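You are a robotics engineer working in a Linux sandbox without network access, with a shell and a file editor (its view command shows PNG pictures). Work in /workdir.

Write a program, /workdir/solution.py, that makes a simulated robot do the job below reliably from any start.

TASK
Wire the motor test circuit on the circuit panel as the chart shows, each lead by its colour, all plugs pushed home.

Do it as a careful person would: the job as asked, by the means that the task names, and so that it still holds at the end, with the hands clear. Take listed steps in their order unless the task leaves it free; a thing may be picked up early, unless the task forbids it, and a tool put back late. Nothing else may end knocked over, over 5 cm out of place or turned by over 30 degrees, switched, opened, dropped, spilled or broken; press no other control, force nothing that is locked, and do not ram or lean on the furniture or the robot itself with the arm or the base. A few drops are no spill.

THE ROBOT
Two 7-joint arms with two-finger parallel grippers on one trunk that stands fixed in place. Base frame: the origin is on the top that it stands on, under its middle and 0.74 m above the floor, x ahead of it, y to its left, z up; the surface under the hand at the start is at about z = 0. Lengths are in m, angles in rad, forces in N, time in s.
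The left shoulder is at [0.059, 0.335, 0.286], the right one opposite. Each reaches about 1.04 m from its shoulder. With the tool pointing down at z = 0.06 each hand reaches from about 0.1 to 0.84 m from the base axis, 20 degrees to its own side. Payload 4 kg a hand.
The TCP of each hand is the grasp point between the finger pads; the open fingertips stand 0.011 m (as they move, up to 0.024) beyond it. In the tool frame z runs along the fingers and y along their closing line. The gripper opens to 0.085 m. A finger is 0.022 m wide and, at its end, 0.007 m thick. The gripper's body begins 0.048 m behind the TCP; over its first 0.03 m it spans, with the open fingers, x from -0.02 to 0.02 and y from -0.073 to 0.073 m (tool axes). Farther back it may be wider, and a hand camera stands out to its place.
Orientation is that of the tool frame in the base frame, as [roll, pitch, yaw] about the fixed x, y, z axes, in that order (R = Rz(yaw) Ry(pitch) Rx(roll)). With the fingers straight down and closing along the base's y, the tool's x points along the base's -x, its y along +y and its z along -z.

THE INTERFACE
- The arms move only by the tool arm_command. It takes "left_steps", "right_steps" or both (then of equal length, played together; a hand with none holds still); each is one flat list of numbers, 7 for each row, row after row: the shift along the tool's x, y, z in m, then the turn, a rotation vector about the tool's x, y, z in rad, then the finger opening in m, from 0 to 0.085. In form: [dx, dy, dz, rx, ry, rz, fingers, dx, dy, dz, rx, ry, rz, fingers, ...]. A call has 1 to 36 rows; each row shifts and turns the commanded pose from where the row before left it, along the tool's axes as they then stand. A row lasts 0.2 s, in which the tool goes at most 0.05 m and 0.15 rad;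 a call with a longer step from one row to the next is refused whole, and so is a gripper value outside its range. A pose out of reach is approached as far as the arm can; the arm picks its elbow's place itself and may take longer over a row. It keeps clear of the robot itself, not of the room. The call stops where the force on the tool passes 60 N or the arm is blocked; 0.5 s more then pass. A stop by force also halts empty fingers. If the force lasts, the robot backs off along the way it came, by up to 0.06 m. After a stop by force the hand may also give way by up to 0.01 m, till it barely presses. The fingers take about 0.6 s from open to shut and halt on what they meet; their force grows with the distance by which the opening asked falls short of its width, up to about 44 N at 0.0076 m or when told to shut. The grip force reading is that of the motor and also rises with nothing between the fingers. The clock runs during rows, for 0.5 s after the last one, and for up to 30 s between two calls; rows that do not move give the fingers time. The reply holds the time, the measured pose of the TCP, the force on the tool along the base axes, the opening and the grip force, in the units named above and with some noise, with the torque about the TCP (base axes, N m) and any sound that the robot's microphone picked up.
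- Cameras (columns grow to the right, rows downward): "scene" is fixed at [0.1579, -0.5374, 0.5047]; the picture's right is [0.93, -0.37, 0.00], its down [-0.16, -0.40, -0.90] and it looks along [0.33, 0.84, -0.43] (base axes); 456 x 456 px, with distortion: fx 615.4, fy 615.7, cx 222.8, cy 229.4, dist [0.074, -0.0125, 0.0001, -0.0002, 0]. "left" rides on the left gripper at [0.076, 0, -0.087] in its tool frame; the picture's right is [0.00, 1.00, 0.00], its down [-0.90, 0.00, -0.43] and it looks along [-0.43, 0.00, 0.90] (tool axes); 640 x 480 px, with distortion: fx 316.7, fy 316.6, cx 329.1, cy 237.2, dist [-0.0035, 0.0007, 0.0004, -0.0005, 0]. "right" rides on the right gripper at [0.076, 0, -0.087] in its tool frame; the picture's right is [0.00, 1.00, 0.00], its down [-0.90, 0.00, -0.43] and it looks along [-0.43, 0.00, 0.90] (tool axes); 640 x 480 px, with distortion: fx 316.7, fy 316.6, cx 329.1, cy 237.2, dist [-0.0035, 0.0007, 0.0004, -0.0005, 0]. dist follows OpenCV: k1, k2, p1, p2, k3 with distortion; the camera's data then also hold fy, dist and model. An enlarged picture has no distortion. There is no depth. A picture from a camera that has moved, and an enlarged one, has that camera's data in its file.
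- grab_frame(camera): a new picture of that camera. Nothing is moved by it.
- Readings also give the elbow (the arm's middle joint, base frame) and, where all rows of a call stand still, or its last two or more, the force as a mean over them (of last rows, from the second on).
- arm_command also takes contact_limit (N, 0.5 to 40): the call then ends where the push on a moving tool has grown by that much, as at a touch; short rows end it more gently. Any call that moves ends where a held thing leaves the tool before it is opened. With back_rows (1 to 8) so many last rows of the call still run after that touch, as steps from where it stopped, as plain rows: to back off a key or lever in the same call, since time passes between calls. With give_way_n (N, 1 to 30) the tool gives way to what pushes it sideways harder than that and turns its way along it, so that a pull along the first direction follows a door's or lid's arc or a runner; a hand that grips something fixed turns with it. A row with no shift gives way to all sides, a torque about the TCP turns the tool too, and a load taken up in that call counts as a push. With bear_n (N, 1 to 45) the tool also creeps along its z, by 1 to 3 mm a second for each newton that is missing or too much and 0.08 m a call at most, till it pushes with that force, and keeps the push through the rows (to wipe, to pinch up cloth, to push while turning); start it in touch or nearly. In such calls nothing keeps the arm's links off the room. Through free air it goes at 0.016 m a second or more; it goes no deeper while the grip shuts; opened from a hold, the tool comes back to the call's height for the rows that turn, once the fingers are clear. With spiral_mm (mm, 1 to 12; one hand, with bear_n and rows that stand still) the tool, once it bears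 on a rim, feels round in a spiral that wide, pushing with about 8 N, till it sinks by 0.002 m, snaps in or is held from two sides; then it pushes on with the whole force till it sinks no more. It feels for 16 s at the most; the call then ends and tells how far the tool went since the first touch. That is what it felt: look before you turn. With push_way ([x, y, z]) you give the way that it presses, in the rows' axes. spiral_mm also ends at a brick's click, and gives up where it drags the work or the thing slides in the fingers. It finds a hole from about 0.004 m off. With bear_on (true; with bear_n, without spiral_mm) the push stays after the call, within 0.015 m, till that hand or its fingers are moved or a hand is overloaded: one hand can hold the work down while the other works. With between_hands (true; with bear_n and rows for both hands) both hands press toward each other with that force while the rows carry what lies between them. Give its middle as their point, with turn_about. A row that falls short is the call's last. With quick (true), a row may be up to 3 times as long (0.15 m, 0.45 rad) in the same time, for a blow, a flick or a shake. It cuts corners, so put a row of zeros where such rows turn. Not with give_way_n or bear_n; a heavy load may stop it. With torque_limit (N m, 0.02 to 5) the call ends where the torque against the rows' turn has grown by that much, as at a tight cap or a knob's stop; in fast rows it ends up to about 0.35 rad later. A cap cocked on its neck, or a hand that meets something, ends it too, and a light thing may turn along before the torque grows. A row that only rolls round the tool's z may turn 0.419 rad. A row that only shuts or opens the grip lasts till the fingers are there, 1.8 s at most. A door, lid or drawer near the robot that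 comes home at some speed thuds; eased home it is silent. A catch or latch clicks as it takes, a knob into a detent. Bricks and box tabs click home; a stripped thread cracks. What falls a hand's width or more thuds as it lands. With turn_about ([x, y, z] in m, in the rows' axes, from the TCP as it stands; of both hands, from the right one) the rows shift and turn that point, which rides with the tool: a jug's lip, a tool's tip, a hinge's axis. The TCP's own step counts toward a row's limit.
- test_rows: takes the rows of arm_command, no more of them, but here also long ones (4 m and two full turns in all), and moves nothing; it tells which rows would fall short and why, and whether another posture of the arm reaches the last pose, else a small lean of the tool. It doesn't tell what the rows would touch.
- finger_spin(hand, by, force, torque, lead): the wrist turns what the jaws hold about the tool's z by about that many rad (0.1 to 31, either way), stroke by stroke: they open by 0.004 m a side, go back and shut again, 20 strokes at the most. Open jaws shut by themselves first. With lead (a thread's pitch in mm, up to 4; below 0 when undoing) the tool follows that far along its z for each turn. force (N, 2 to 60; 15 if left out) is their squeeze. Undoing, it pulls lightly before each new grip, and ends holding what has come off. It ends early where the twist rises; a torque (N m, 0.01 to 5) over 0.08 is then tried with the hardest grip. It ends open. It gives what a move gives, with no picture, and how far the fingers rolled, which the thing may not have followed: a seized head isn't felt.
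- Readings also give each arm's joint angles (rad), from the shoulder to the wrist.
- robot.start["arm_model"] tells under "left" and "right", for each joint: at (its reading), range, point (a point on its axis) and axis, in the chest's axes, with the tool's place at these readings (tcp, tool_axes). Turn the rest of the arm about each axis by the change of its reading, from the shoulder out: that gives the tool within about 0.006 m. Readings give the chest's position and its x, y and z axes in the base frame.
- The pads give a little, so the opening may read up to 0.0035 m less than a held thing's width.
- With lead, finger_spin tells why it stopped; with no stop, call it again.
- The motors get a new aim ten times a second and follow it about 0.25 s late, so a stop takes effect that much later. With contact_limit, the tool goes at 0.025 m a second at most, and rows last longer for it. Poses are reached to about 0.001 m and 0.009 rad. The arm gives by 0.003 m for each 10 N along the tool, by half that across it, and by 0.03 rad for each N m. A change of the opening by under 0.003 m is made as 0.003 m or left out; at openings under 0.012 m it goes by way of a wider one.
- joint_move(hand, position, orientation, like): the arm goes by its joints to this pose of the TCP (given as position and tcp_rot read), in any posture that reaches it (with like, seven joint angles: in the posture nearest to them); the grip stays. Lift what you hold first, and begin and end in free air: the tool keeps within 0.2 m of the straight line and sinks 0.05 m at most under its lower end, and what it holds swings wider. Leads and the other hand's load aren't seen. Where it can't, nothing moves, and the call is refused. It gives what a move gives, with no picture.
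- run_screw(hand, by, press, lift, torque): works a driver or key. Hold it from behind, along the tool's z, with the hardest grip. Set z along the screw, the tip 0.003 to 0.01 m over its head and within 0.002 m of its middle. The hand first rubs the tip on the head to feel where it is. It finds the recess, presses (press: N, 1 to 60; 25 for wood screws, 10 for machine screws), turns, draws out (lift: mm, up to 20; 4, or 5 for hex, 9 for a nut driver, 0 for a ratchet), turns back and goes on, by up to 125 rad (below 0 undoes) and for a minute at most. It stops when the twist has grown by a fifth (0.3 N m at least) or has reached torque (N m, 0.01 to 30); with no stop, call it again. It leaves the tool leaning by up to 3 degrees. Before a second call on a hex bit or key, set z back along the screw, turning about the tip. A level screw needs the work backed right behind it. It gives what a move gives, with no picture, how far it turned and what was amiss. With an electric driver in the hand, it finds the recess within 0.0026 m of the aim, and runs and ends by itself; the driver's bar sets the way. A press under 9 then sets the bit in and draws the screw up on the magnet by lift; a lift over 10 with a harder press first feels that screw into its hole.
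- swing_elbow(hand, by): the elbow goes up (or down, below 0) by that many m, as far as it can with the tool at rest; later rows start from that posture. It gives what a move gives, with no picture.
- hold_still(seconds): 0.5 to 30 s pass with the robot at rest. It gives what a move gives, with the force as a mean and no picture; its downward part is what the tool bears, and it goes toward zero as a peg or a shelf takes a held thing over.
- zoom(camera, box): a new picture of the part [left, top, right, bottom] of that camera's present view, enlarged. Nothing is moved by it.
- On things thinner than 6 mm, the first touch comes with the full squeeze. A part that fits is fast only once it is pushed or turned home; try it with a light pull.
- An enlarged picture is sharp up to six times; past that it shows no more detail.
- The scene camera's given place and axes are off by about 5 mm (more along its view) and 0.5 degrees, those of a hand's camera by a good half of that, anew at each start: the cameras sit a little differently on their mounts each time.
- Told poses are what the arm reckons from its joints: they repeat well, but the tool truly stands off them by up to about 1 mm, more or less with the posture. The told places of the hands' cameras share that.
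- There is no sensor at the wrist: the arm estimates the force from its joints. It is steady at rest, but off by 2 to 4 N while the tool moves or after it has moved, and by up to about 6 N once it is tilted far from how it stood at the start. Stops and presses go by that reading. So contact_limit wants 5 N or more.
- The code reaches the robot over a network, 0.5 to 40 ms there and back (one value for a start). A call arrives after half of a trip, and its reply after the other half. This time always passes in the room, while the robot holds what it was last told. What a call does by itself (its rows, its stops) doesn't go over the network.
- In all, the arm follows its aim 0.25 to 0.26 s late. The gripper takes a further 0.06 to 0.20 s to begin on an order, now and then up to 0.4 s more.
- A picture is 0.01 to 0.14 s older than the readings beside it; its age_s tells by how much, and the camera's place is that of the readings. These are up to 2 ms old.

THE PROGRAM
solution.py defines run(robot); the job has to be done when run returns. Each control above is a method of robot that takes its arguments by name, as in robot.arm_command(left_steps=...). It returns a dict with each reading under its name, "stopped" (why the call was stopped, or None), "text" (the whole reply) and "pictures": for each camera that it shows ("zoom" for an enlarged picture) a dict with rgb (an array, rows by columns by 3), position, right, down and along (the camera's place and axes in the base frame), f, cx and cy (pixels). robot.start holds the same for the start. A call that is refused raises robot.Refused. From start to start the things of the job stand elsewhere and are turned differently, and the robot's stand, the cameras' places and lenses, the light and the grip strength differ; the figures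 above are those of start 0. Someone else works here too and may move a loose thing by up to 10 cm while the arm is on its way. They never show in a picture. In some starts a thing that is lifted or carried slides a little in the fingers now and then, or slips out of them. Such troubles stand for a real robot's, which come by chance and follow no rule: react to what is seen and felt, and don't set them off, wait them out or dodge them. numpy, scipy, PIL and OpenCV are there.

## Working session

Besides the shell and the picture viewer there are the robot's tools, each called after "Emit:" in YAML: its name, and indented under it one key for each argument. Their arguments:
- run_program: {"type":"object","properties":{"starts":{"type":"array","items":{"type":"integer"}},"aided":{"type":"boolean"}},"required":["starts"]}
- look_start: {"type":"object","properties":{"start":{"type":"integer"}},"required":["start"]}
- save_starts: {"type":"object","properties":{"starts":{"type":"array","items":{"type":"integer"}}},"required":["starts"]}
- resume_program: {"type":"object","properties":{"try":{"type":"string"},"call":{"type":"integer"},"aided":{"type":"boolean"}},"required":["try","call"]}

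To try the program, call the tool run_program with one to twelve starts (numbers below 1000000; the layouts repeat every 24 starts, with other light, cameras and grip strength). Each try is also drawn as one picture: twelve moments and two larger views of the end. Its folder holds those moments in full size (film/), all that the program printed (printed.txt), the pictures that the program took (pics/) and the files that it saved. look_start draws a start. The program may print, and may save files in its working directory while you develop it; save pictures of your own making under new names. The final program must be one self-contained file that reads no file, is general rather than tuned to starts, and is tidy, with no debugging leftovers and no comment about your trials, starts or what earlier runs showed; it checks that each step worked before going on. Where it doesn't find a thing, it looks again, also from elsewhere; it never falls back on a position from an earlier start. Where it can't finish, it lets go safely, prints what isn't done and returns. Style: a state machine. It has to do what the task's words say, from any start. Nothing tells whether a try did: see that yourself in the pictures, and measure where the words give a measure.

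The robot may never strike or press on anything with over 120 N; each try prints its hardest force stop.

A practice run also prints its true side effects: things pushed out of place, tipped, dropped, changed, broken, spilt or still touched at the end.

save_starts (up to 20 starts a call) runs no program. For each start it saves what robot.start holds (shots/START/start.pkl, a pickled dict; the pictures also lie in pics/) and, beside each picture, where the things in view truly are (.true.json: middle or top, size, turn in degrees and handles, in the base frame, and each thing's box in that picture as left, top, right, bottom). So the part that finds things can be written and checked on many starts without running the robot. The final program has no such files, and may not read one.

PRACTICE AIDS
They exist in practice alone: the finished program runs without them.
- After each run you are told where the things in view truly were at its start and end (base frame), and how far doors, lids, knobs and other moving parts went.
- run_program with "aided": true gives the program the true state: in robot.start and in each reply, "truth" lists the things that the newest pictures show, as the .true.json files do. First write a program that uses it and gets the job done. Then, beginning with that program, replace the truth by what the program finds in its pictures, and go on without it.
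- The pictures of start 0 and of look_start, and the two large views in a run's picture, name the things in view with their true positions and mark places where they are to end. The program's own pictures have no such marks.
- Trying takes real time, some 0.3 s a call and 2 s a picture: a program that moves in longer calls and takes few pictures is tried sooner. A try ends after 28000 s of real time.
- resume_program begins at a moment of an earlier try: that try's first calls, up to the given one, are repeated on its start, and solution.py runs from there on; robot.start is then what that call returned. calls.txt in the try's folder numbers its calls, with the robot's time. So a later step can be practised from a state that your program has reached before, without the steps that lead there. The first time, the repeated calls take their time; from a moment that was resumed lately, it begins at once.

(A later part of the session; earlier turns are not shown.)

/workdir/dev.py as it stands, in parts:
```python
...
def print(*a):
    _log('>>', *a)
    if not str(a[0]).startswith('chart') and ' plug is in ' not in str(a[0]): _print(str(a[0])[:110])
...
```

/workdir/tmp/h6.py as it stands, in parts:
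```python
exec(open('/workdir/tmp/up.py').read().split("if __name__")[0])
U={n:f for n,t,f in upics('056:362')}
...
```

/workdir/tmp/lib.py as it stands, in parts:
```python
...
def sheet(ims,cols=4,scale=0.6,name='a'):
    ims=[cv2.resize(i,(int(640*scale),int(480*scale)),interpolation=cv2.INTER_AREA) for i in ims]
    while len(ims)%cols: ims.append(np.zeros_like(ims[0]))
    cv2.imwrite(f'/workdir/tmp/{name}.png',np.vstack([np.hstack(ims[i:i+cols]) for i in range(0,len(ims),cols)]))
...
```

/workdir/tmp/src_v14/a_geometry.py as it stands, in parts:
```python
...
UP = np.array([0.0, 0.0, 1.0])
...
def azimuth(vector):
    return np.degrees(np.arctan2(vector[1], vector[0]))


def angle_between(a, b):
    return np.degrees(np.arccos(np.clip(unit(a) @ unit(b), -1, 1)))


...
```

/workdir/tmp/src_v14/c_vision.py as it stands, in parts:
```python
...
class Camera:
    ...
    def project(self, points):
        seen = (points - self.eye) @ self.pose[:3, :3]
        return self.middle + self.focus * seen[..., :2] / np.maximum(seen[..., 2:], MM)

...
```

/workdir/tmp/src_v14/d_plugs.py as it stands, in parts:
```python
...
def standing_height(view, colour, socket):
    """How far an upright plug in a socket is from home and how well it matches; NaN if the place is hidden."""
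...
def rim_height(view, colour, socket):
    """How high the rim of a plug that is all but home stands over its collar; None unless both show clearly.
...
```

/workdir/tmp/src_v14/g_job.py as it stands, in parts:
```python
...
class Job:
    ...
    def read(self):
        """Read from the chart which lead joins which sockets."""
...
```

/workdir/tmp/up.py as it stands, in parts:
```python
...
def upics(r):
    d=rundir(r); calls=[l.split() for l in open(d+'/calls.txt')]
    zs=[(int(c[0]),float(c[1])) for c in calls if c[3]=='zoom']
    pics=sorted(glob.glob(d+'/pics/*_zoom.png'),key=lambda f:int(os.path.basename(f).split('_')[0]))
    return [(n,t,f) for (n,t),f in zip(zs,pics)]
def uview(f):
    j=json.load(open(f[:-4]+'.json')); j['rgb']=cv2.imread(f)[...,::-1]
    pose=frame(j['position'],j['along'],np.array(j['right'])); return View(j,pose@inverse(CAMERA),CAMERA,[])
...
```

Emit:
run_program:
  starts: [456,457,458,459,460,461,462,463,464,465,466,467]

```text
start 456: the program ran to its end; ended at 719 s after 423 calls; force stops 0; side effects: none; picture: runs/059_start456/film.png
truly, at the start (base frame, m): red patch lead middle [0.373, 0.61, 0.002]; red plug middle [0.269, 0.573, 0.006], turned -62.0 degrees; red plug middle [0.285, 0.543, 0.006], turned -62.0 degrees; yellow patch lead middle [0.402, 0.413, 0.002]; yellow plug middle [0.31, 0.442, 0.006], turned -122.0 degrees; yellow plug middle [0.291, 0.414, 0.006], turned -122.0 degrees; blue patch lead middle [0.555, 0.382, 0.002]; blue plug middle [0.446, 0.398, 0.006], turned -90.0 degrees; blue plug middle [0.446, 0.364, 0.006], turned -90.0 degrees; green patch lead middle [0.561, 0.294, 0.002]; green plug middle [0.458, 0.329, 0.006], turned -103.0 degrees; green plug middle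 [0.45, 0.296, 0.006], turned -103.0 degrees; circuit panel middle [0.293, 0.138, 0.028], turned -86.0 degrees; wiring chart middle [0.597, 0.049, 0.133], turned -92.0 degrees
truly, at the end (base frame, m): red patch lead middle [0.331, 0.166, 0.079]; red plug middle [0.325, 0.124, 0.05], turned -88.0 degrees; red plug middle [0.317, 0.243, 0.05], turned -75.0 degrees; yellow patch lead middle [0.264, 0.201, 0.072]; yellow plug middle [0.231, 0.151, 0.05], turned 153.0 degrees; yellow plug middle [0.323, 0.157, 0.05], turned -39.0 degrees; blue patch lead middle [0.201, 0.06, 0.056]; blue plug middle [0.237, 0.065, 0.05], turned 109.0 degrees; blue plug middle [0.233, 0.117, 0.05], turned 46.0 degrees; green patch lead middle [0.286, 0.146, 0.076]; green plug middle [0.239, 0.031, 0.05], turned 161.0 degrees; green plug middle [0.319, 0.209, 0.05], turned 21.0 degrees; circuit panel middle [0.293, 0.138, 0.028], turned -86.0 degrees; wiring chart middle [0.597, 0.049, 0.133], turned -92.0 degrees
chart: red BATTERY + to SWITCH 2; yellow SWITCH 1 to METER +; green BATTERY - to MOTOR -; blue METER - to MOTOR +
blue plug is in METER -
blue plug is in MOTOR +
yellow plug is in SWITCH 1
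yellow plug is in METER +
red plug is in BATTERY +
red plug is in SWITCH 2
green plug is in BATTERY -
green plug is in MOTOR -
done: all plugs are home

start 457: the program ran to its end; ended at 991 s after 571 calls; force stops 0; side effects: none; picture: runs/059_start457/film.png
truly, at the start (base frame, m): red patch lead middle [0.351, 0.553, 0.002]; red plug middle [0.243, 0.531, 0.006], turned -70.0 degrees; red plug middle [0.254, 0.499, 0.006], turned -70.0 degrees; yellow patch lead middle [0.379, 0.636, 0.002]; yellow plug middle [0.27, 0.618, 0.006], turned -72.0 degrees; yellow plug middle [0.28, 0.586, 0.006], turned -72.0 degrees; blue patch lead middle [0.555, 0.51, 0.002]; blue plug middle [0.445, 0.505, 0.006], turned -79.0 degrees; blue plug middle [0.452, 0.472, 0.006], turned -79.0 degrees; green patch lead middle [0.34, 0.399, 0.002]; green plug middle [0.23, 0.388, 0.006], turned -76.0 degrees; green plug middle [0.238, 0.355, 0.006], turned -76.0 degrees; wiring chart middle [0.555, 0.129, 0.133], turned -88.0 degrees; circuit panel middle [0.258, 0.176, 0.028], turned -87.0 degrees
truly, at the end (base frame, m): red patch lead middle [0.287, 0.216, 0.079]; red plug middle [0.29, 0.161, 0.05], turned -44.0 degrees; red plug middle [0.283, 0.28, 0.05], turned 35.0 degrees; yellow patch lead middle [0.253, 0.253, 0.072]; yellow plug middle [0.196, 0.189, 0.05], turned -81.0 degrees; yellow plug middle [0.288, 0.195, 0.05], turned -40.0 degrees; blue patch lead middle [0.195, 0.177, 0.069]; blue plug middle [0.201, 0.103, 0.05], turned -139.0 degrees; blue plug middle [0.198, 0.155, 0.05], turned 54.0 degrees; green patch lead middle [0.232, 0.137, 0.073]; green plug middle [0.203, 0.069, 0.05], turned 153.0 degrees; green plug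 middle [0.285, 0.246, 0.05], turned 64.0 degrees; teal t-shirt middle [0.282, -0.407, 0.044], its own corners (two of the hem, then the upper outer ends) [[0.274, -0.313, 0.004], [0.302, -0.417, 0.002], [0.154, -0.326, 0.012], [0.342, -0.338, 0.001]], the middle of its top edge [0.25, -0.518, 0.004], 12% lying open; circuit panel middle [0.258, 0.176, 0.028], turned -87.0 degrees; calculator middle [0.57, -0.33, 0.01], turned -82.0 degrees; wiring chart middle [0.555, 0.129, 0.133], turned -88.0 degrees
chart: red BATTERY + to SWITCH 2; yellow SWITCH 1 to METER +; green BATTERY - to MOTOR -; blue METER - to MOTOR +
blue plug is in METER -
blue plug is in MOTOR +
yellow plug is in SWITCH 1
yellow plug is in METER +
red plug is in BATTERY +
red plug is in SWITCH 2
green plug is in BATTERY -
shove: the fingers did not shut on the green plug alone
shove: two plugs lie together, with no room to part them
green plug is in MOTOR -
green plug is in MOTOR -
done: all plugs are home

start 458: the program ran to its end; ended at 649 s after 410 calls; force stops 0; side effects: none; picture: runs/059_start458/film.png
truly, at the start (base frame, m): red patch lead middle [0.414, 0.503, 0.002]; red plug middle [0.312, 0.507, 0.006], turned -78.0 degrees; red plug middle [0.302, 0.472, 0.006], turned -78.0 degrees; yellow patch lead middle [0.509, 0.5, 0.004]; yellow plug middle [0.408, 0.535, 0.006], turned -99.0 degrees; yellow plug middle [0.397, 0.508, 0.006], turned -99.0 degrees; blue patch lead middle [0.401, 0.423, 0.002]; blue plug middle [0.291, 0.425, 0.006], turned -84.0 degrees; blue plug middle [0.294, 0.392, 0.006], turned -84.0 degrees; green patch lead middle [0.527, 0.351, 0.002]; green plug middle [0.426, 0.396, 0.006], turned -105.0 degrees; green plug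 middle [0.417, 0.363, 0.006], turned -105.0 degrees; circuit panel middle [0.318, 0.178, 0.028], turned -90.0 degrees; wiring chart middle [0.598, 0.074, 0.133], turned -93.0 degrees
truly, at the end (base frame, m): red patch lead middle [0.355, 0.257, 0.075]; red plug middle [0.349, 0.161, 0.05], turned -169.0 degrees; red plug middle [0.348, 0.281, 0.05], turned -74.0 degrees; yellow patch lead middle [0.326, 0.236, 0.072]; yellow plug middle [0.257, 0.195, 0.05], turned 135.0 degrees; yellow plug middle [0.349, 0.195, 0.05], turned -51.0 degrees; blue patch lead middle [0.197, 0.145, 0.089]; blue plug middle [0.257, 0.109, 0.05], turned -44.0 degrees; blue plug middle [0.257, 0.161, 0.05], turned 46.0 degrees; green patch lead middle [0.329, 0.147, 0.105]; green plug middle [0.348, 0.247, 0.05], turned -75.0 degrees; green plug middle [0.257, 0.075, 0.05], turned 49.0 degrees; circuit panel middle [0.318, 0.178, 0.028], turned -90.0 degrees; teal t-shirt middle [0.332, -0.457, 0.044], its own corners (two of the hem, then the upper outer ends) [[0.324, -0.363, 0.004], [0.352, -0.468, 0.002], [0.204, -0.376, 0.012], [0.392, -0.388, 0.001]], the middle of its top edge [0.3, -0.568, 0.004], 12% lying open; wiring chart middle [0.598, 0.074, 0.133], turned -93.0 degrees
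chart: red BATTERY + to SWITCH 2; yellow SWITCH 1 to METER +; green BATTERY - to MOTOR -; blue METER - to MOTOR +
blue plug is in METER -
blue plug is in MOTOR +
yellow plug is in SWITCH 1
yellow plug is in METER +
red plug is in BATTERY +
red plug is in SWITCH 2
green plug is in BATTERY -
green plug is in MOTOR -
done: all plugs are home

start 459: the program ran to its end; ended at 682 s after 441 calls; force stops 0; side effects: none; picture: runs/059_start459/film.png
truly, at the start (base frame, m): red patch lead middle [0.449, 0.609, 0.002]; red plug middle [0.342, 0.639, 0.006], turned -97.0 degrees; red plug middle [0.338, 0.606, 0.006], turned -97.0 degrees; yellow patch lead middle [0.377, 0.489, 0.002]; blue patch lead middle [0.409, 0.405, 0.002]; blue plug middle [0.307, 0.441, 0.006], turned -107.0 degrees; blue plug middle [0.297, 0.408, 0.006], turned -107.0 degrees; green patch lead middle [0.546, 0.402, 0.002]; green plug middle [0.443, 0.361, 0.006], turned -60.0 degrees; green plug middle [0.46, 0.332, 0.006], turned -60.0 degrees; circuit panel middle [0.327, 0.144, 0.028], turned -100.0 degrees; wiring chart middle [0.608, 0.099, 0.133], turned -92.0 degrees
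truly, at the end (base frame, m): red patch lead middle [0.415, 0.171, 0.114]; red plug middle [0.353, 0.118, 0.05], turned -160.0 degrees; red plug middle [0.374, 0.236, 0.05], turned -80.0 degrees; yellow patch lead middle [0.344, 0.218, 0.087]; yellow plug middle [0.268, 0.168, 0.05], turned -41.0 degrees; yellow plug middle [0.359, 0.152, 0.05], turned -58.0 degrees; blue patch lead middle [0.266, 0.115, 0.063]; blue plug middle [0.253, 0.083, 0.05], turned 121.0 degrees; blue plug middle [0.262, 0.134, 0.05], turned 37.0 degrees; green patch lead middle [0.326, 0.13, 0.072]; green plug middle [0.248, 0.049, 0.05], turned 130.0 degrees; green plug middle [0.368, 0.203, 0.05], turned -81.0 degrees; circuit panel middle [0.325, 0.14, 0.028], turned -100.0 degrees; wiring chart middle [0.608, 0.099, 0.133], turned -92.0 degrees; teal t-shirt middle [0.332, -0.457, 0.044], its own corners (two of the hem, then the upper outer ends) [[0.324, -0.363, 0.004], [0.352, -0.468, 0.002], [0.204, -0.376, 0.012], [0.392, -0.388, 0.001]], the middle of its top edge [0.3, -0.568, 0.004], 12% lying open
chart: red BATTERY + to SWITCH 2; yellow SWITCH 1 to METER +; green BATTERY - to MOTOR -; blue METER - to MOTOR +
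blue plug is in METER -
blue plug is in MOTOR +
yellow plug is in SWITCH 1
yellow plug is in METER +
red plug is in BATTERY +
red plug is in SWITCH 2
green plug is in BATTERY -
green plug is in MOTOR -
done: all plugs are home

start 460: the program ran to its end; ended at 760 s after 437 calls; force stops 0; side effects: none; picture: runs/059_start460/film.png
truly, at the start (base frame, m): red patch lead middle [0.414, 0.403, 0.002]; red plug middle [0.31, 0.363, 0.006], turned -57.0 degrees; red plug middle [0.328, 0.334, 0.006], turned -57.0 degrees; yellow patch lead middle [0.528, 0.278, 0.002]; yellow plug middle [0.418, 0.267, 0.006], turned -75.0 degrees; yellow plug middle [0.427, 0.234, 0.006], turned -75.0 degrees; blue patch lead middle [0.362, 0.137, 0.002]; blue plug middle [0.256, 0.148, 0.006], turned -96.0 degrees; blue plug middle [0.252, 0.114, 0.006], turned -96.0 degrees; green patch lead middle [0.537, 0.064, 0.002]; green plug middle [0.445, 0.127, 0.006], turned -116.0 degrees; green plug middle [0.431, 0.096, 0.006], turned -116.0 degrees; circuit panel middle [0.274, -0.094, 0.028], turned -101.0 degrees; wiring chart middle [0.542, -0.226, 0.133], turned -94.0 degrees
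truly, at the end (base frame, m): red patch lead middle [0.322, -0.085, 0.069]; red plug middle [0.302, -0.116, 0.05], turned -44.0 degrees; red plug middle [0.324, 0.002, 0.05], turned -37.0 degrees; yellow patch lead middle [0.268, -0.127, 0.069]; yellow plug middle [0.218, -0.065, 0.05], turned 137.0 degrees; yellow plug middle [0.308, -0.083, 0.05], turned -117.0 degrees; blue patch lead middle [0.223, -0.132, 0.065]; blue plug middle [0.201, -0.15, 0.05], turned 120.0 degrees; blue plug middle [0.211, -0.099, 0.05], turned 70.0 degrees; green patch lead middle [0.283, -0.113, 0.077]; green plug middle [0.195, -0.183, 0.05], turned 26.0 degrees; green plug middle [0.318, -0.032, 0.05], turned -77.0 degrees; circuit panel middle [0.274, -0.094, 0.028], turned -101.0 degrees; teal t-shirt middle [0.282, -0.707, 0.044], its own corners (two of the hem, then the upper outer ends) [[0.274, -0.613, 0.004], [0.301, -0.717, 0.002], [0.153, -0.626, 0.012], [0.342, -0.638, 0.001]], the middle of its top edge [0.25, -0.818, 0.004], 12% lying open; wiring chart middle [0.542, -0.226, 0.133], turned -94.0 degrees; calculator middle [0.57, -0.63, 0.01], turned -82.0 degrees
chart: red BATTERY + to SWITCH 2; yellow SWITCH 1 to METER +; green BATTERY - to MOTOR -; blue METER - to MOTOR +
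blue plug is in METER -
blue plug is in MOTOR +
yellow plug is in SWITCH 1
yellow plug is in METER +
red plug is in BATTERY +
red plug is in SWITCH 2
green plug is in BATTERY -
green plug is in MOTOR -
done: all plugs are home

start 461: the program ran to its end; ended at 919 s after 529 calls; force stops 0; side effects: none; picture: runs/059_start461/film.png
truly, at the start (base frame, m): red patch lead middle [0.347, 0.249, 0.002]; red plug middle [0.262, 0.319, 0.006], turned -118.0 degrees; red plug middle [0.244, 0.291, 0.006], turned -121.0 degrees; yellow patch lead middle [0.321, 0.143, 0.002]; yellow plug middle [0.212, 0.157, 0.006], turned -88.0 degrees; yellow plug middle [0.212, 0.123, 0.006], turned -88.0 degrees; blue patch lead middle [0.381, 0.28, 0.004]; blue plug middle [0.282, 0.234, 0.006], turned -58.0 degrees; blue plug middle [0.301, 0.202, 0.006], turned -53.0 degrees; green patch lead middle [0.56, 0.101, 0.002]; green plug middle [0.449, 0.106, 0.006], turned -84.0 degrees; green plug middle [0.453, 0.072, 0.006], turned -84.0 degrees; circuit panel middle [0.25, -0.1, 0.028], turned -116.0 degrees; wiring chart middle [0.541, -0.268, 0.133], turned -92.0 degrees
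truly, at the end (base frame, m): red patch lead middle [0.342, -0.094, 0.117]; red plug middle [0.27, -0.128, 0.05], turned 178.0 degrees; red plug middle [0.322, -0.02, 0.05], turned -94.0 degrees; yellow patch lead middle [0.256, -0.046, 0.06]; yellow plug middle [0.285, -0.098, 0.05], turned -165.0 degrees; yellow plug middle [0.202, -0.058, 0.05], turned -57.0 degrees; blue patch lead middle [0.151, -0.069, 0.066]; blue plug middle [0.165, -0.135, 0.05], turned -132.0 degrees; blue plug middle [0.187, -0.089, 0.05], turned 50.0 degrees; green patch lead middle [0.257, -0.114, 0.086]; green plug middle [0.15, -0.166, 0.05], turned 15.0 degrees; green plug middle [0.307, -0.051, 0.05], turned -84.0 degrees; circuit panel middle [0.25, -0.1, 0.028], turned -116.0 degrees; wiring chart middle [0.541, -0.268, 0.133], turned -92.0 degrees
chart: red BATTERY + to SWITCH 2; yellow SWITCH 1 to METER +; green BATTERY - to MOTOR -; blue METER - to MOTOR +
blue plug is in METER -
hand_over: the hands cannot meet
blue plug is in MOTOR +
insert: the yellow plug did not go into SWITCH 1
yellow plug is in SWITCH 1
yellow plug is in METER +
red plug is in BATTERY +
red plug is in SWITCH 2
green plug is in BATTERY -
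green plug is in MOTOR -
done: all plugs are home

start 462: the program ran to its end; ended at 785 s after 507 calls; force stops 0; side effects: none; picture: runs/059_start462/film.png
truly, at the start (base frame, m): red patch lead middle [0.323, 0.594, 0.002]; red plug middle [0.213, 0.592, 0.006], turned -80.0 degrees; red plug middle [0.218, 0.558, 0.006], turned -80.0 degrees; yellow patch lead middle [0.509, 0.604, 0.002]; yellow plug middle [0.402, 0.578, 0.006], turned -68.0 degrees; yellow plug middle [0.415, 0.547, 0.006], turned -68.0 degrees; blue patch lead middle [0.327, 0.446, 0.002]; blue plug middle [0.233, 0.504, 0.006], turned -113.0 degrees; blue plug middle [0.22, 0.473, 0.006], turned -113.0 degrees; green patch lead middle [0.532, 0.361, 0.002]; green plug middle [0.429, 0.402, 0.006], turned -103.0 degrees; green plug middle [0.421, 0.369, 0.006], turned -103.0 degrees; wiring chart middle [0.544, 0.105, 0.133], turned -91.0 degrees; circuit panel middle [0.268, 0.162, 0.028], turned -116.0 degrees
truly, at the end (base frame, m): red patch lead middle [0.367, 0.182, 0.093]; red plug middle [0.306, 0.124, 0.05], turned -162.0 degrees; red plug middle [0.358, 0.232, 0.053], turned -106.0 degrees; yellow patch lead middle [0.323, 0.222, 0.083]; yellow plug middle [0.238, 0.194, 0.05], turned -82.0 degrees; yellow plug middle [0.321, 0.155, 0.05], turned -74.0 degrees; blue patch lead middle [0.238, 0.097, 0.07]; blue plug middle [0.201, 0.117, 0.05], turned 55.0 degrees; blue plug middle [0.223, 0.164, 0.05], turned -48.0 degrees; green patch lead middle [0.272, 0.134, 0.135]; green plug middle [0.186, 0.086, 0.05], turned -65.0 degrees; green plug middle [0.343, 0.202, 0.05], turned -105.0 degrees; circuit panel middle [0.286, 0.153,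 0.028], turned -116.0 degrees; wiring chart middle [0.56, 0.099, 0.133], turned -92.0 degrees
chart: red BATTERY + to SWITCH 2; yellow SWITCH 1 to METER +; green BATTERY - to MOTOR -; blue METER - to MOTOR +
blue plug is in METER -
blue plug is in MOTOR +
yellow plug is in SWITCH 1
yellow plug is in METER +
red plug is in BATTERY +
red plug is in SWITCH 2
green plug is in BATTERY -
green plug is in MOTOR -
done: all plugs are home

start 463: the program ran to its end; ended at 738 s after 451 calls; force stops 0; side effects: none; picture: runs/059_start463/film.png
truly, at the start (base frame, m): red patch lead middle [0.362, 0.492, 0.005]; red plug middle [0.252, 0.489, 0.006], turned -79.0 degrees; red plug middle [0.259, 0.456, 0.006], turned -79.0 degrees; yellow patch lead middle [0.5, 0.539, 0.002]; yellow plug middle [0.391, 0.523, 0.006], turned -72.0 degrees; yellow plug middle [0.401, 0.49, 0.006], turned -72.0 degrees; blue patch lead middle [0.609, 0.419, 0.002]; blue plug middle [0.501, 0.442, 0.006], turned -93.0 degrees; blue plug middle [0.499, 0.408, 0.006], turned -93.0 degrees; green patch lead middle [0.36, 0.382, 0.002]; green plug middle [0.249, 0.389, 0.006], turned -85.0 degrees; green plug middle [0.252, 0.355, 0.006], turned -85.0 degrees; wiring chart middle [0.59, 0.02, 0.133], turned -83.0 degrees; circuit panel middle [0.311, 0.161, 0.028], turned -78.0 degrees
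truly, at the end (base frame, m): red patch lead middle [0.297, 0.174, 0.081]; red plug middle [0.32, 0.268, 0.05], turned 131.0 degrees; red plug middle [0.345, 0.151, 0.05], turned 141.0 degrees; yellow patch lead middle [0.303, 0.225, 0.069]; yellow plug middle [0.248, 0.165, 0.05], turned 127.0 degrees; yellow plug middle [0.338, 0.184, 0.05], turned -24.0 degrees; blue patch lead middle [0.252, 0.146, 0.067]; blue plug middle [0.255, 0.132, 0.05], turned 77.0 degrees; blue plug middle [0.266, 0.081, 0.05], turned -126.0 degrees; green patch lead middle [0.326, 0.133, 0.102]; green plug middle [0.273, 0.048, 0.05], turned -171.0 degrees; green plug middle [0.327, 0.235, 0.05], turned 82.0 degrees; circuit panel middle [0.311, 0.161, 0.028], turned -78.0 degrees; wiring chart middle [0.59, 0.02, 0.133], turned -83.0 degrees
chart: red BATTERY + to SWITCH 2; yellow SWITCH 1 to METER +; green BATTERY - to MOTOR -; blue METER - to MOTOR +
blue plug is in METER -
blue plug is in MOTOR +
yellow plug is in SWITCH 1
yellow plug is in METER +
red plug is in BATTERY +
red plug is in SWITCH 2
green plug is in BATTERY -
green plug is in MOTOR -
done: all plugs are home

start 464: the program ran to its end; ended at 699 s after 434 calls; force stops 0; side effects: none; picture: runs/059_start464/film.png
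truly, at the start (base frame, m): red patch lead middle [0.514, 0.585, 0.002]; red plug middle [0.412, 0.626, 0.006], turned -103.0 degrees; red plug middle [0.404, 0.593, 0.006], turned -103.0 degrees; yellow patch lead middle [0.439, 0.469, 0.004]; yellow plug middle [0.356, 0.544, 0.006], turned -124.0 degrees; yellow plug middle [0.341, 0.515, 0.006], turned -126.0 degrees; blue patch lead middle [0.447, 0.509, 0.003]; blue plug middle [0.352, 0.458, 0.006], turned -50.0 degrees; blue plug middle [0.369, 0.429, 0.006], turned -53.0 degrees; green patch lead middle [0.364, 0.343, 0.002]; green plug middle [0.273, 0.406, 0.006], turned -116.0 degrees; green plug middle [0.258, 0.375, 0.006], turned -116.0 degrees; circuit panel middle [0.298, 0.164, 0.028], turned -100.0 degrees; wiring chart middle [0.607, 0.049, 0.133], turned -91.0 degrees
truly, at the end (base frame, m): red patch lead middle [0.386, 0.194, 0.116]; red plug middle [0.326, 0.142, 0.05], turned -161.0 degrees; red plug middle [0.346, 0.261, 0.05], turned -82.0 degrees; yellow patch lead middle [0.317, 0.226, 0.08]; yellow plug middle [0.241, 0.191, 0.05], turned 120.0 degrees; yellow plug middle [0.331, 0.176, 0.05], turned -60.0 degrees; blue patch lead middle [0.241, 0.14, 0.062]; blue plug middle [0.226, 0.107, 0.05], turned 71.0 degrees; blue plug middle [0.235, 0.158, 0.05], turned 67.0 degrees; green patch lead middle [0.264, 0.167, 0.133]; green plug middle [0.22, 0.073, 0.05], turned -66.0 degrees; green plug middle [0.34, 0.227, 0.05], turned -44.0 degrees; circuit panel middle [0.298, 0.164, 0.028], turned -100.0 degrees; wiring chart middle [0.607, 0.049, 0.133], turned -91.0 degrees
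chart: red BATTERY + to SWITCH 2; yellow SWITCH 1 to METER +; green BATTERY - to MOTOR -; blue METER - to MOTOR +
blue plug is in METER -
blue plug is in MOTOR +
yellow plug is in SWITCH 1
yellow plug is in METER +
red plug is in BATTERY +
red plug is in SWITCH 2
green plug is in BATTERY -
green plug is in MOTOR -
done: all plugs are home

start 465: the program ran to its end; ended at 912 s after 575 calls; force stops 0; side effects: none; picture: runs/059_start465/film.png
truly, at the start (base frame, m): red patch lead middle [0.387, 0.564, 0.007]; red plug middle [0.304, 0.635, 0.006], turned -121.0 degrees; red plug middle [0.286, 0.606, 0.006], turned -121.0 degrees; yellow patch lead middle [0.517, 0.645, 0.002]; yellow plug middle [0.408, 0.625, 0.006], turned -71.0 degrees; yellow plug middle [0.419, 0.593, 0.006], turned -71.0 degrees; blue patch lead middle [0.551, 0.529, 0.002]; blue plug middle [0.441, 0.545, 0.006], turned -90.0 degrees; blue plug middle [0.442, 0.511, 0.006], turned -90.0 degrees; green patch lead middle [0.388, 0.445, 0.002]; green plug middle [0.288, 0.492, 0.006], turned -106.0 degrees; green plug middle [0.278, 0.459, 0.006], turned -106.0 degrees; wiring chart middle [0.595, 0.142, 0.133], turned -86.0 degrees; circuit panel middle [0.287, 0.231, 0.028], turned -79.0 degrees; teal t-shirt middle [0.332, -0.357, 0.044], its own corners (two of the hem, then the upper outer ends) [[0.324, -0.263, 0.004], [0.352, -0.368, 0.002], [0.204, -0.276, 0.012], [0.392, -0.288, 0.001]], the middle of its top edge [0.3, -0.468, 0.004], 12% lying open
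truly, at the end (base frame, m): red patch lead middle [0.284, 0.3, 0.066]; red plug middle [0.293, 0.333, 0.05], turned -80.0 degrees; red plug middle [0.319, 0.216, 0.05], turned 65.0 degrees; yellow patch lead middle [0.273, 0.301, 0.072]; yellow plug middle [0.222, 0.23, 0.05], turned -101.0 degrees; yellow plug middle [0.311, 0.25, 0.05], turned -37.0 degrees; blue patch lead middle [0.227, 0.232, 0.076]; blue plug middle [0.229, 0.196, 0.05], turned -6.0 degrees; blue plug middle [0.24, 0.146, 0.05], turned 109.0 degrees; green patch lead middle [0.281, 0.179, 0.07]; green plug middle [0.247, 0.112, 0.05], turned 23.0 degrees; green plug middle [0.3, 0.3, 0.05], turned -54.0 degrees; circuit panel middle [0.285, 0.226, 0.028], turned -78.0 degrees; wiring chart middle [0.595, 0.142, 0.133], turned -86.0 degrees
chart: red BATTERY + to SWITCH 2; yellow SWITCH 1 to METER +; green BATTERY - to MOTOR -; blue METER - to MOTOR +
insert: the blue plug did not go into METER -
shove: the fingers did not shut on the blue plug alone
blue plug is in METER -
blue plug is in MOTOR +
yellow plug is in SWITCH 1
yellow plug is in METER +
red plug is in BATTERY +
red plug is in SWITCH 2
green plug is in BATTERY -
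green plug is in MOTOR -
done: all plugs are home

start 466: the program ran to its end; ended at 795 s after 440 calls; force stops 0; side effects: none; picture: runs/059_start466/film.png
truly, at the start (base frame, m): red patch lead middle [0.308, 0.304, 0.002]; red plug middle [0.207, 0.26, 0.006], turned -58.0 degrees; red plug middle [0.225, 0.231, 0.006], turned -58.0 degrees; yellow patch lead middle [0.532, 0.288, 0.002]; yellow plug middle [0.426, 0.258, 0.006], turned -66.0 degrees; yellow plug middle [0.44, 0.227, 0.006], turned -66.0 degrees; blue patch lead middle [0.399, 0.187, 0.002]; blue plug middle [0.307, 0.247, 0.006], turned -115.0 degrees; blue plug middle [0.293, 0.216, 0.006], turned -115.0 degrees; green patch lead middle [0.492, 0.083, 0.002]; green plug middle [0.396, 0.138, 0.006], turned -111.0 degrees; green plug middle [0.384, 0.106, 0.006], turned -111.0 degrees; wiring chart middle [0.549, -0.173, 0.133], turned -90.0 degrees; circuit panel middle [0.238, -0.117, 0.028], turned -91.0 degrees
truly, at the end (base frame, m): red patch lead middle [0.279, -0.104, 0.068]; red plug middle [0.269, -0.134, 0.05], turned -25.0 degrees; red plug middle [0.27, -0.014, 0.05], turned -83.0 degrees; yellow patch lead middle [0.226, -0.154, 0.068]; yellow plug middle [0.177, -0.099, 0.05], turned 112.0 degrees; yellow plug middle [0.269, -0.1, 0.05], turned -110.0 degrees; blue patch lead middle [0.131, -0.179, 0.05]; blue plug middle [0.176, -0.185, 0.05], turned 158.0 degrees; blue plug middle [0.177, -0.133, 0.05], turned 75.0 degrees; green patch lead middle [0.233, -0.125, 0.087]; green plug middle [0.176, -0.219, 0.05], turned -85.0 degrees; green plug middle [0.27, -0.048, 0.05], turned -69.0 degrees; circuit panel middle [0.238, -0.117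, 0.028], turned -91.0 degrees; wiring chart middle [0.549, -0.173, 0.133], turned -90.0 degrees
chart: red BATTERY + to SWITCH 2; yellow SWITCH 1 to METER +; green BATTERY - to MOTOR -; blue METER - to MOTOR +
blue plug is in METER -
blue plug is in MOTOR +
yellow plug is in SWITCH 1
yellow plug is in METER +
red plug is in BATTERY +
red plug is in SWITCH 2
green plug is in BATTERY -
green plug is in MOTOR -
done: all plugs are home

start 467: the program ran to its end; ended at 857 s after 458 calls; force stops 0; side effects: none; picture: runs/059_start467/film.png
truly, at the start (base frame, m): red patch lead middle [0.345, 0.35, 0.002]; red plug middle [0.237, 0.331, 0.006], turned -71.0 degrees; red plug middle [0.247, 0.299, 0.006], turned -72.0 degrees; yellow patch lead middle [0.466, 0.297, 0.002]; yellow plug middle [0.358, 0.276, 0.006], turned -70.0 degrees; yellow plug middle [0.369, 0.244, 0.006], turned -70.0 degrees; blue patch lead middle [0.357, 0.207, 0.002]; blue plug middle [0.247, 0.195, 0.006], turned -75.0 degrees; blue plug middle [0.256, 0.162, 0.006], turned -75.0 degrees; green patch lead middle [0.438, 0.13, 0.002]; green plug middle [0.328, 0.141, 0.006], turned -87.0 degrees; green plug middle [0.33, 0.107, 0.006], turned -87.0 degrees; circuit panel middle [0.225, -0.079, 0.028], turned -103.0 degrees; wiring chart middle [0.542, -0.206, 0.133], turned -91.0 degrees
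truly, at the end (base frame, m): red patch lead middle [0.322, -0.052, 0.084]; red plug middle [0.252, -0.102, 0.05], turned 144.0 degrees; red plug middle [0.278, 0.015, 0.05], turned -21.0 degrees; yellow patch lead middle [0.248, -0.023, 0.081]; yellow plug middle [0.17, -0.049, 0.05], turned 108.0 degrees; yellow plug middle [0.259, -0.069, 0.05], turned -85.0 degrees; blue patch lead middle [0.116, -0.069, 0.076]; blue plug middle [0.151, -0.133, 0.05], turned -62.0 degrees; blue plug middle [0.162, -0.082, 0.05], turned 66.0 degrees; green patch lead middle [0.229, -0.123, 0.088]; green plug middle [0.143, -0.166, 0.05], turned -113.0 degrees; green plug middle [0.271, -0.019, 0.05], turned -138.0 degrees; circuit panel middle [0.225, -0.079, 0.028], turned -103.0 degrees; wiring chart middle [0.542, -0.206, 0.133], turned -91.0 degrees
chart: red BATTERY + to SWITCH 2; yellow SWITCH 1 to METER +; green BATTERY - to MOTOR -; blue METER - to MOTOR +
blue plug is in METER -
blue plug is in MOTOR +
yellow plug is in SWITCH 1
yellow plug is in METER +
red plug is in BATTERY +
red plug is in SWITCH 2
hand_over: the hands cannot meet
hand_over: the hands cannot meet
green plug is in BATTERY -
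green plug is in MOTOR -
done: all plugs are home
```

```bash
cd /workdir; cat tmp/us.py; cat tmp/up.py | head -30; ls runs/059_start462/pics | wc -l; ls runs/059_start462/pics | tail -8; awk '{print $1,$2,$4}' runs/059_start462/calls.txt | tail -75 | tr '\n' ';'
```

```text
# sheet of an unaided run's pictures: us.py cols scale RUN:START t0 t1
import sys,glob,os,json,cv2,numpy as np
cols,scale,r,t0,t1=int(sys.argv[1]),float(sys.argv[2]),sys.argv[3],float(sys.argv[4]),float(sys.argv[5])
d=glob.glob('/workdir/runs/%s_start%s'%tuple(r.split(':')))[0]
calls=[l.split() for l in open(d+'/calls.txt')]
zs=[(int(c[0]),float(c[1])) for c in calls if c[3]=='zoom']
pics=sorted(glob.glob(d+'/pics/*_zoom.png'),key=lambda f:int(os.path.basename(f).split('_')[0]))
ims=[]
for (n,t),f in zip(zs,pics):
    if t0<=t<=t1:
        j=json.load(open(f[:-4]+'.json')); im=cv2.resize(cv2.imread(f),(640,480))
        cv2.putText(im,'#%d %.0fs'%(n,t),(4,34),0,1.2,(255,0,255),3); ims.append(cv2.resize(im,None,fx=scale,fy=scale,interpolation=cv2.INTER_AREA))
        print(n,t,np.round(j['position'],2),round(j['f']))
while len(ims)%cols: ims.append(np.zeros_like(ims[0]))
cv2.imwrite('/workdir/tmp/a.png',np.vstack([np.hstack(ims[i:i+cols]) for i in range(0,len(ims),cols)]))
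# panel pose in each wide picture of an unaided run: up.py RUN:START t0 t1
exec(open('/workdir/tmp/lib.py').read())
def upics(r):
    d=rundir(r); calls=[l.split() for l in open(d+'/calls.txt')]
    zs=[(int(c[0]),float(c[1])) for c in calls if c[3]=='zoom']
    pics=sorted(glob.glob(d+'/pics/*_zoom.png'),key=lambda f:int(os.path.basename(f).split('_')[0]))
    return [(n,t,f) for (n,t),f in zip(zs,pics)]
def uview(f):
    j=json.load(open(f[:-4]+'.json')); j['rgb']=cv2.imread(f)[...,::-1]
    pose=frame(j['position'],j['along'],np.array(j['right'])); return View(j,pose@inverse(CAMERA),CAMERA,[])
if __name__=='__main__':
  for n,t,f in upics(sys.argv[1]):
    if float(sys.argv[2])<=t<=float(sys.argv[3]):
        v=uview(f)
        if v.focus>1100: continue
        p=search_panel(v)
        if p is not None: print(n,t,(p[:2,3]*1000).round(),round(azimuth(p[:3,0])),'tool',v.tool[:3,3].round(2))
366
549_zoom.json
549_zoom.png
550_zoom.json
550_zoom.png
553_zoom.json
553_zoom.png
554_zoom.json
554_zoom.png
433 697.2 zoom;434 697.2 zoom;435 699.7 arm_command;436 701.9 arm_command;437 704.0 arm_command;438 706.9 arm_command;439 709.0 arm_command;440 709.0 zoom;441 709.0 zoom;442 711.0 arm_command;443 713.3 arm_command;444 714.8 arm_command;445 722.6 arm_command;446 725.9 arm_command;447 728.8 arm_command;448 728.8 zoom;449 728.9 zoom;450 729.0 zoom;451 729.1 zoom;452 729.1 zoom;453 729.2 zoom;454 729.3 zoom;455 729.3 zoom;456 729.4 zoom;457 732.6 arm_command;458 736.0 arm_command;459 736.0 zoom;460 736.1 zoom;461 736.2 zoom;462 736.3 zoom;463 736.3 zoom;464 736.4 zoom;465 736.5 zoom;466 736.5 zoom;467 736.6 zoom;468 740.0 arm_command;469 743.7 arm_command;470 743.7 zoom;471 743.8 zoom;472 747.6 arm_command;473 748.7 arm_command;474 752.6 arm_command;475 755.9 arm_command;476 758.6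 arm_command;477 760.1 arm_command;478 761.5 arm_command;479 761.5 zoom;480 764.1 arm_command;481 767.2 arm_command;482 767.2 zoom;483 767.3 zoom;484 767.4 zoom;485 767.4 zoom;486 767.5 zoom;487 767.6 zoom;488 767.7 zoom;489 767.7 zoom;490 767.8 zoom;491 773.1 arm_command;492 776.3 arm_command;493 776.3 zoom;494 776.4 zoom;495 776.5 zoom;496 776.5 zoom;497 776.6 zoom;498 776.7 zoom;499 776.8 zoom;500 776.8 zoom;501 776.9 zoom;502 779.8 arm_command;503 783.2 arm_command;504 783.2 zoom;505 783.3 zoom;506 784.3 arm_command;507 785.2 arm_command;
```

View /workdir/runs/059_start462/film.png

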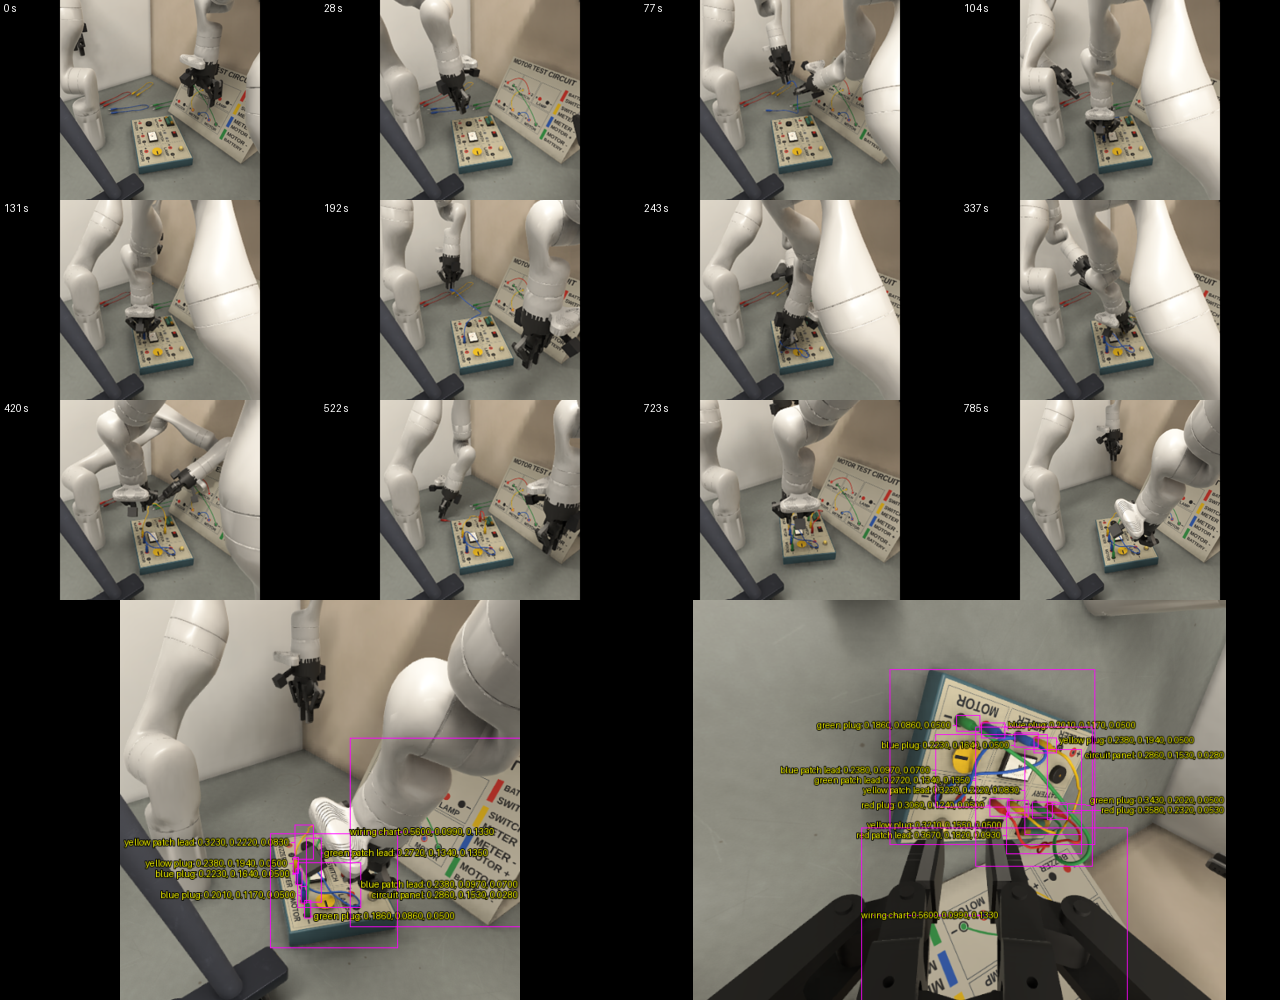

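```bash
cd /workdir && export OMP_NUM_THREADS=1 OPENBLAS_NUM_THREADS=1; cat > tmp/q1.py <<'P'
exec(open('/workdir/tmp/up.py').read().split("if __name__")[0])
r='059:462'; sock=np.array([0.358,0.232,0.04]); ims=[]
for n,t,f in upics(r):
    v=uview(f)
    if t>430 and v.focus>1100:
        px=v.project(sock[None])[0]
        if 170<px[0]<470 and 100<px[1]<400:
            h,m=standing_height(v,'red',sock); rim=rim_height(v,'red',sock)
            print(n,t,round(v.focus),px.round(),'el %.0f az %.0f'%(90-angle_between(v.eye-sock,UP),azimuth(v.eye-sock)),'h %.1f m %.2f'%(h*1000,m),'rim',rim and round(rim*1000,1))
            im=cv2.imread(f); cv2.putText(im,'#%d %.0fs'%(n,t),(4,34),0,1.2,(255,0,255),3); ims.append(im)
sheet(ims,4,0.55)
P
python tmp/q1.py
```

```text
300 483.7 1892 [455. 164.] el 32 az 79 h 0.0 m -0.23 rim None
301 483.7 1224 [287. 363.] el 49 az 168 h 0.0 m 0.18 rim None
307 495.5 1892 [443. 152.] el 32 az 79 h 7.0 m -0.17 rim None
308 495.5 1661 [266. 389.] el 45 az 167 h 2.0 m 0.12 rim None
455 729.3 1892 [365. 127.] el 41 az -151 h 15.5 m -0.14 rim None
466 736.5 1893 [316. 117.] el 50 az 128 h -2.0 m -0.14 rim None
487 767.6 1890 [267. 203.] el 36 az -146 h 7.5 m 0.61 rim None
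489 767.7 1892 [405. 162.] el 36 az -146 h 7.5 m 0.61 rim None
498 776.7 1887 [341. 213.] el 49 az 143 h 0.5 m 0.70 rim None
```

View /workdir/tmp/a.png

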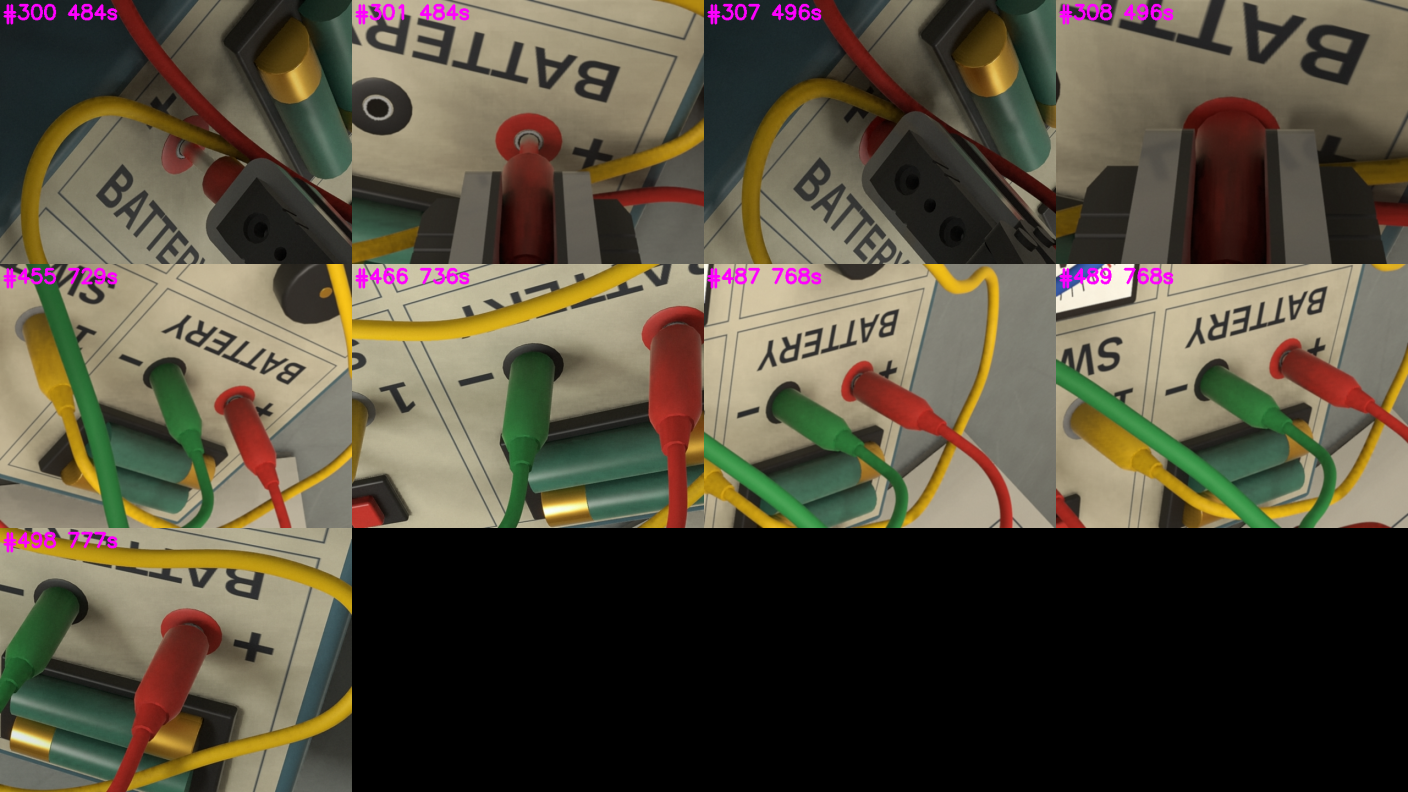

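```bash
cd /workdir && export OMP_NUM_THREADS=1 OPENBLAS_NUM_THREADS=1; python tmp/up.py 059:462 600 790; python tmp/us.py 5 0.44 059:462 728 790 | tr '\n' ';' | cut -c1-1800; grep -i "stop\|block" runs/059_start462/calls.txt | tail -5
```

```text
383 617.7 [272. 160.] -114 tool [0.32 0.21 0.15]
448 728.8 [315. 178.] -120 tool [0.24 0.13 0.23]
459 736.0 [306. 180.] -120 tool [0.29 0.27 0.23]
470 743.7 [314. 182.] -120 tool [0.15 0.02 0.26]
482 767.2 [290. 155.] -116 tool [0.21 0.06 0.21]
493 776.3 [283. 155.] -115 tool [0.28 0.27 0.21]
504 783.2 [291. 158.] -115 tool [ 0.19 -0.01  0.22]
448 728.8 [0.13 0.11 0.27] 634;449 728.9 [0.13 0.11 0.27] 1890;450 729.0 [0.13 0.11 0.27] 1800;451 729.1 [0.13 0.11 0.27] 1893;452 729.1 [0.13 0.1  0.27] 1891;453 729.2 [0.13 0.1  0.27] 1892;454 729.3 [0.13 0.1  0.27] 1897;455 729.3 [0.13 0.1  0.27] 1892;456 729.4 [0.13 0.1  0.27] 1889;459 736.0 [0.24 0.37 0.26] 622;460 736.1 [0.24 0.37 0.26] 1892;461 736.2 [0.24 0.38 0.26] 1892;462 736.3 [0.24 0.38 0.26] 1897;463 736.3 [0.24 0.38 0.26] 1805;464 736.4 [0.24 0.38 0.26] 1779;465 736.5 [0.24 0.38 0.26] 1893;466 736.5 [0.24 0.38 0.26] 1893;467 736.6 [0.24 0.38 0.26] 1895;470 743.7 [ 0.06 -0.04  0.28] 931;471 743.8 [ 0.06 -0.04  0.28] 1892;479 761.5 [0.42 0.39 0.3 ] 750;482 767.2 [0.11 0.06 0.26] 665;483 767.3 [0.11 0.06 0.26] 1893;484 767.4 [0.11 0.06 0.26] 1892;485 767.4 [0.11 0.06 0.26] 1892;486 767.5 [0.11 0.06 0.26] 1891;487 767.6 [0.11 0.06 0.26] 1890;488 767.7 [0.11 0.06 0.26] 1898;489 767.7 [0.11 0.06 0.26] 1892;490 767.8 [0.11 0.06 0.26] 1890;493 776.3 [0.21 0.34 0.25] 625;494 776.4 [0.21 0.34 0.25] 1892;495 776.5 [0.21 0.34 0.25] 1891;496 776.5 [0.21 0.35 0.25] 1897;497 776.6 [0.21 0.35 0.25] 1891;498 776.7 [0.21 0.35 0.25] 1887;499 776.8 [0.21 0.35 0.25] 1892;500 776.8 [0.21 0.35 0.25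] 1897;501 776.9 [0.21 0.35 0.25] 1890;504 783.2 [ 0.1  -0.04  0.29] 924;505 783.3 [ 0.1  -0.04  0.29] 1892;
```

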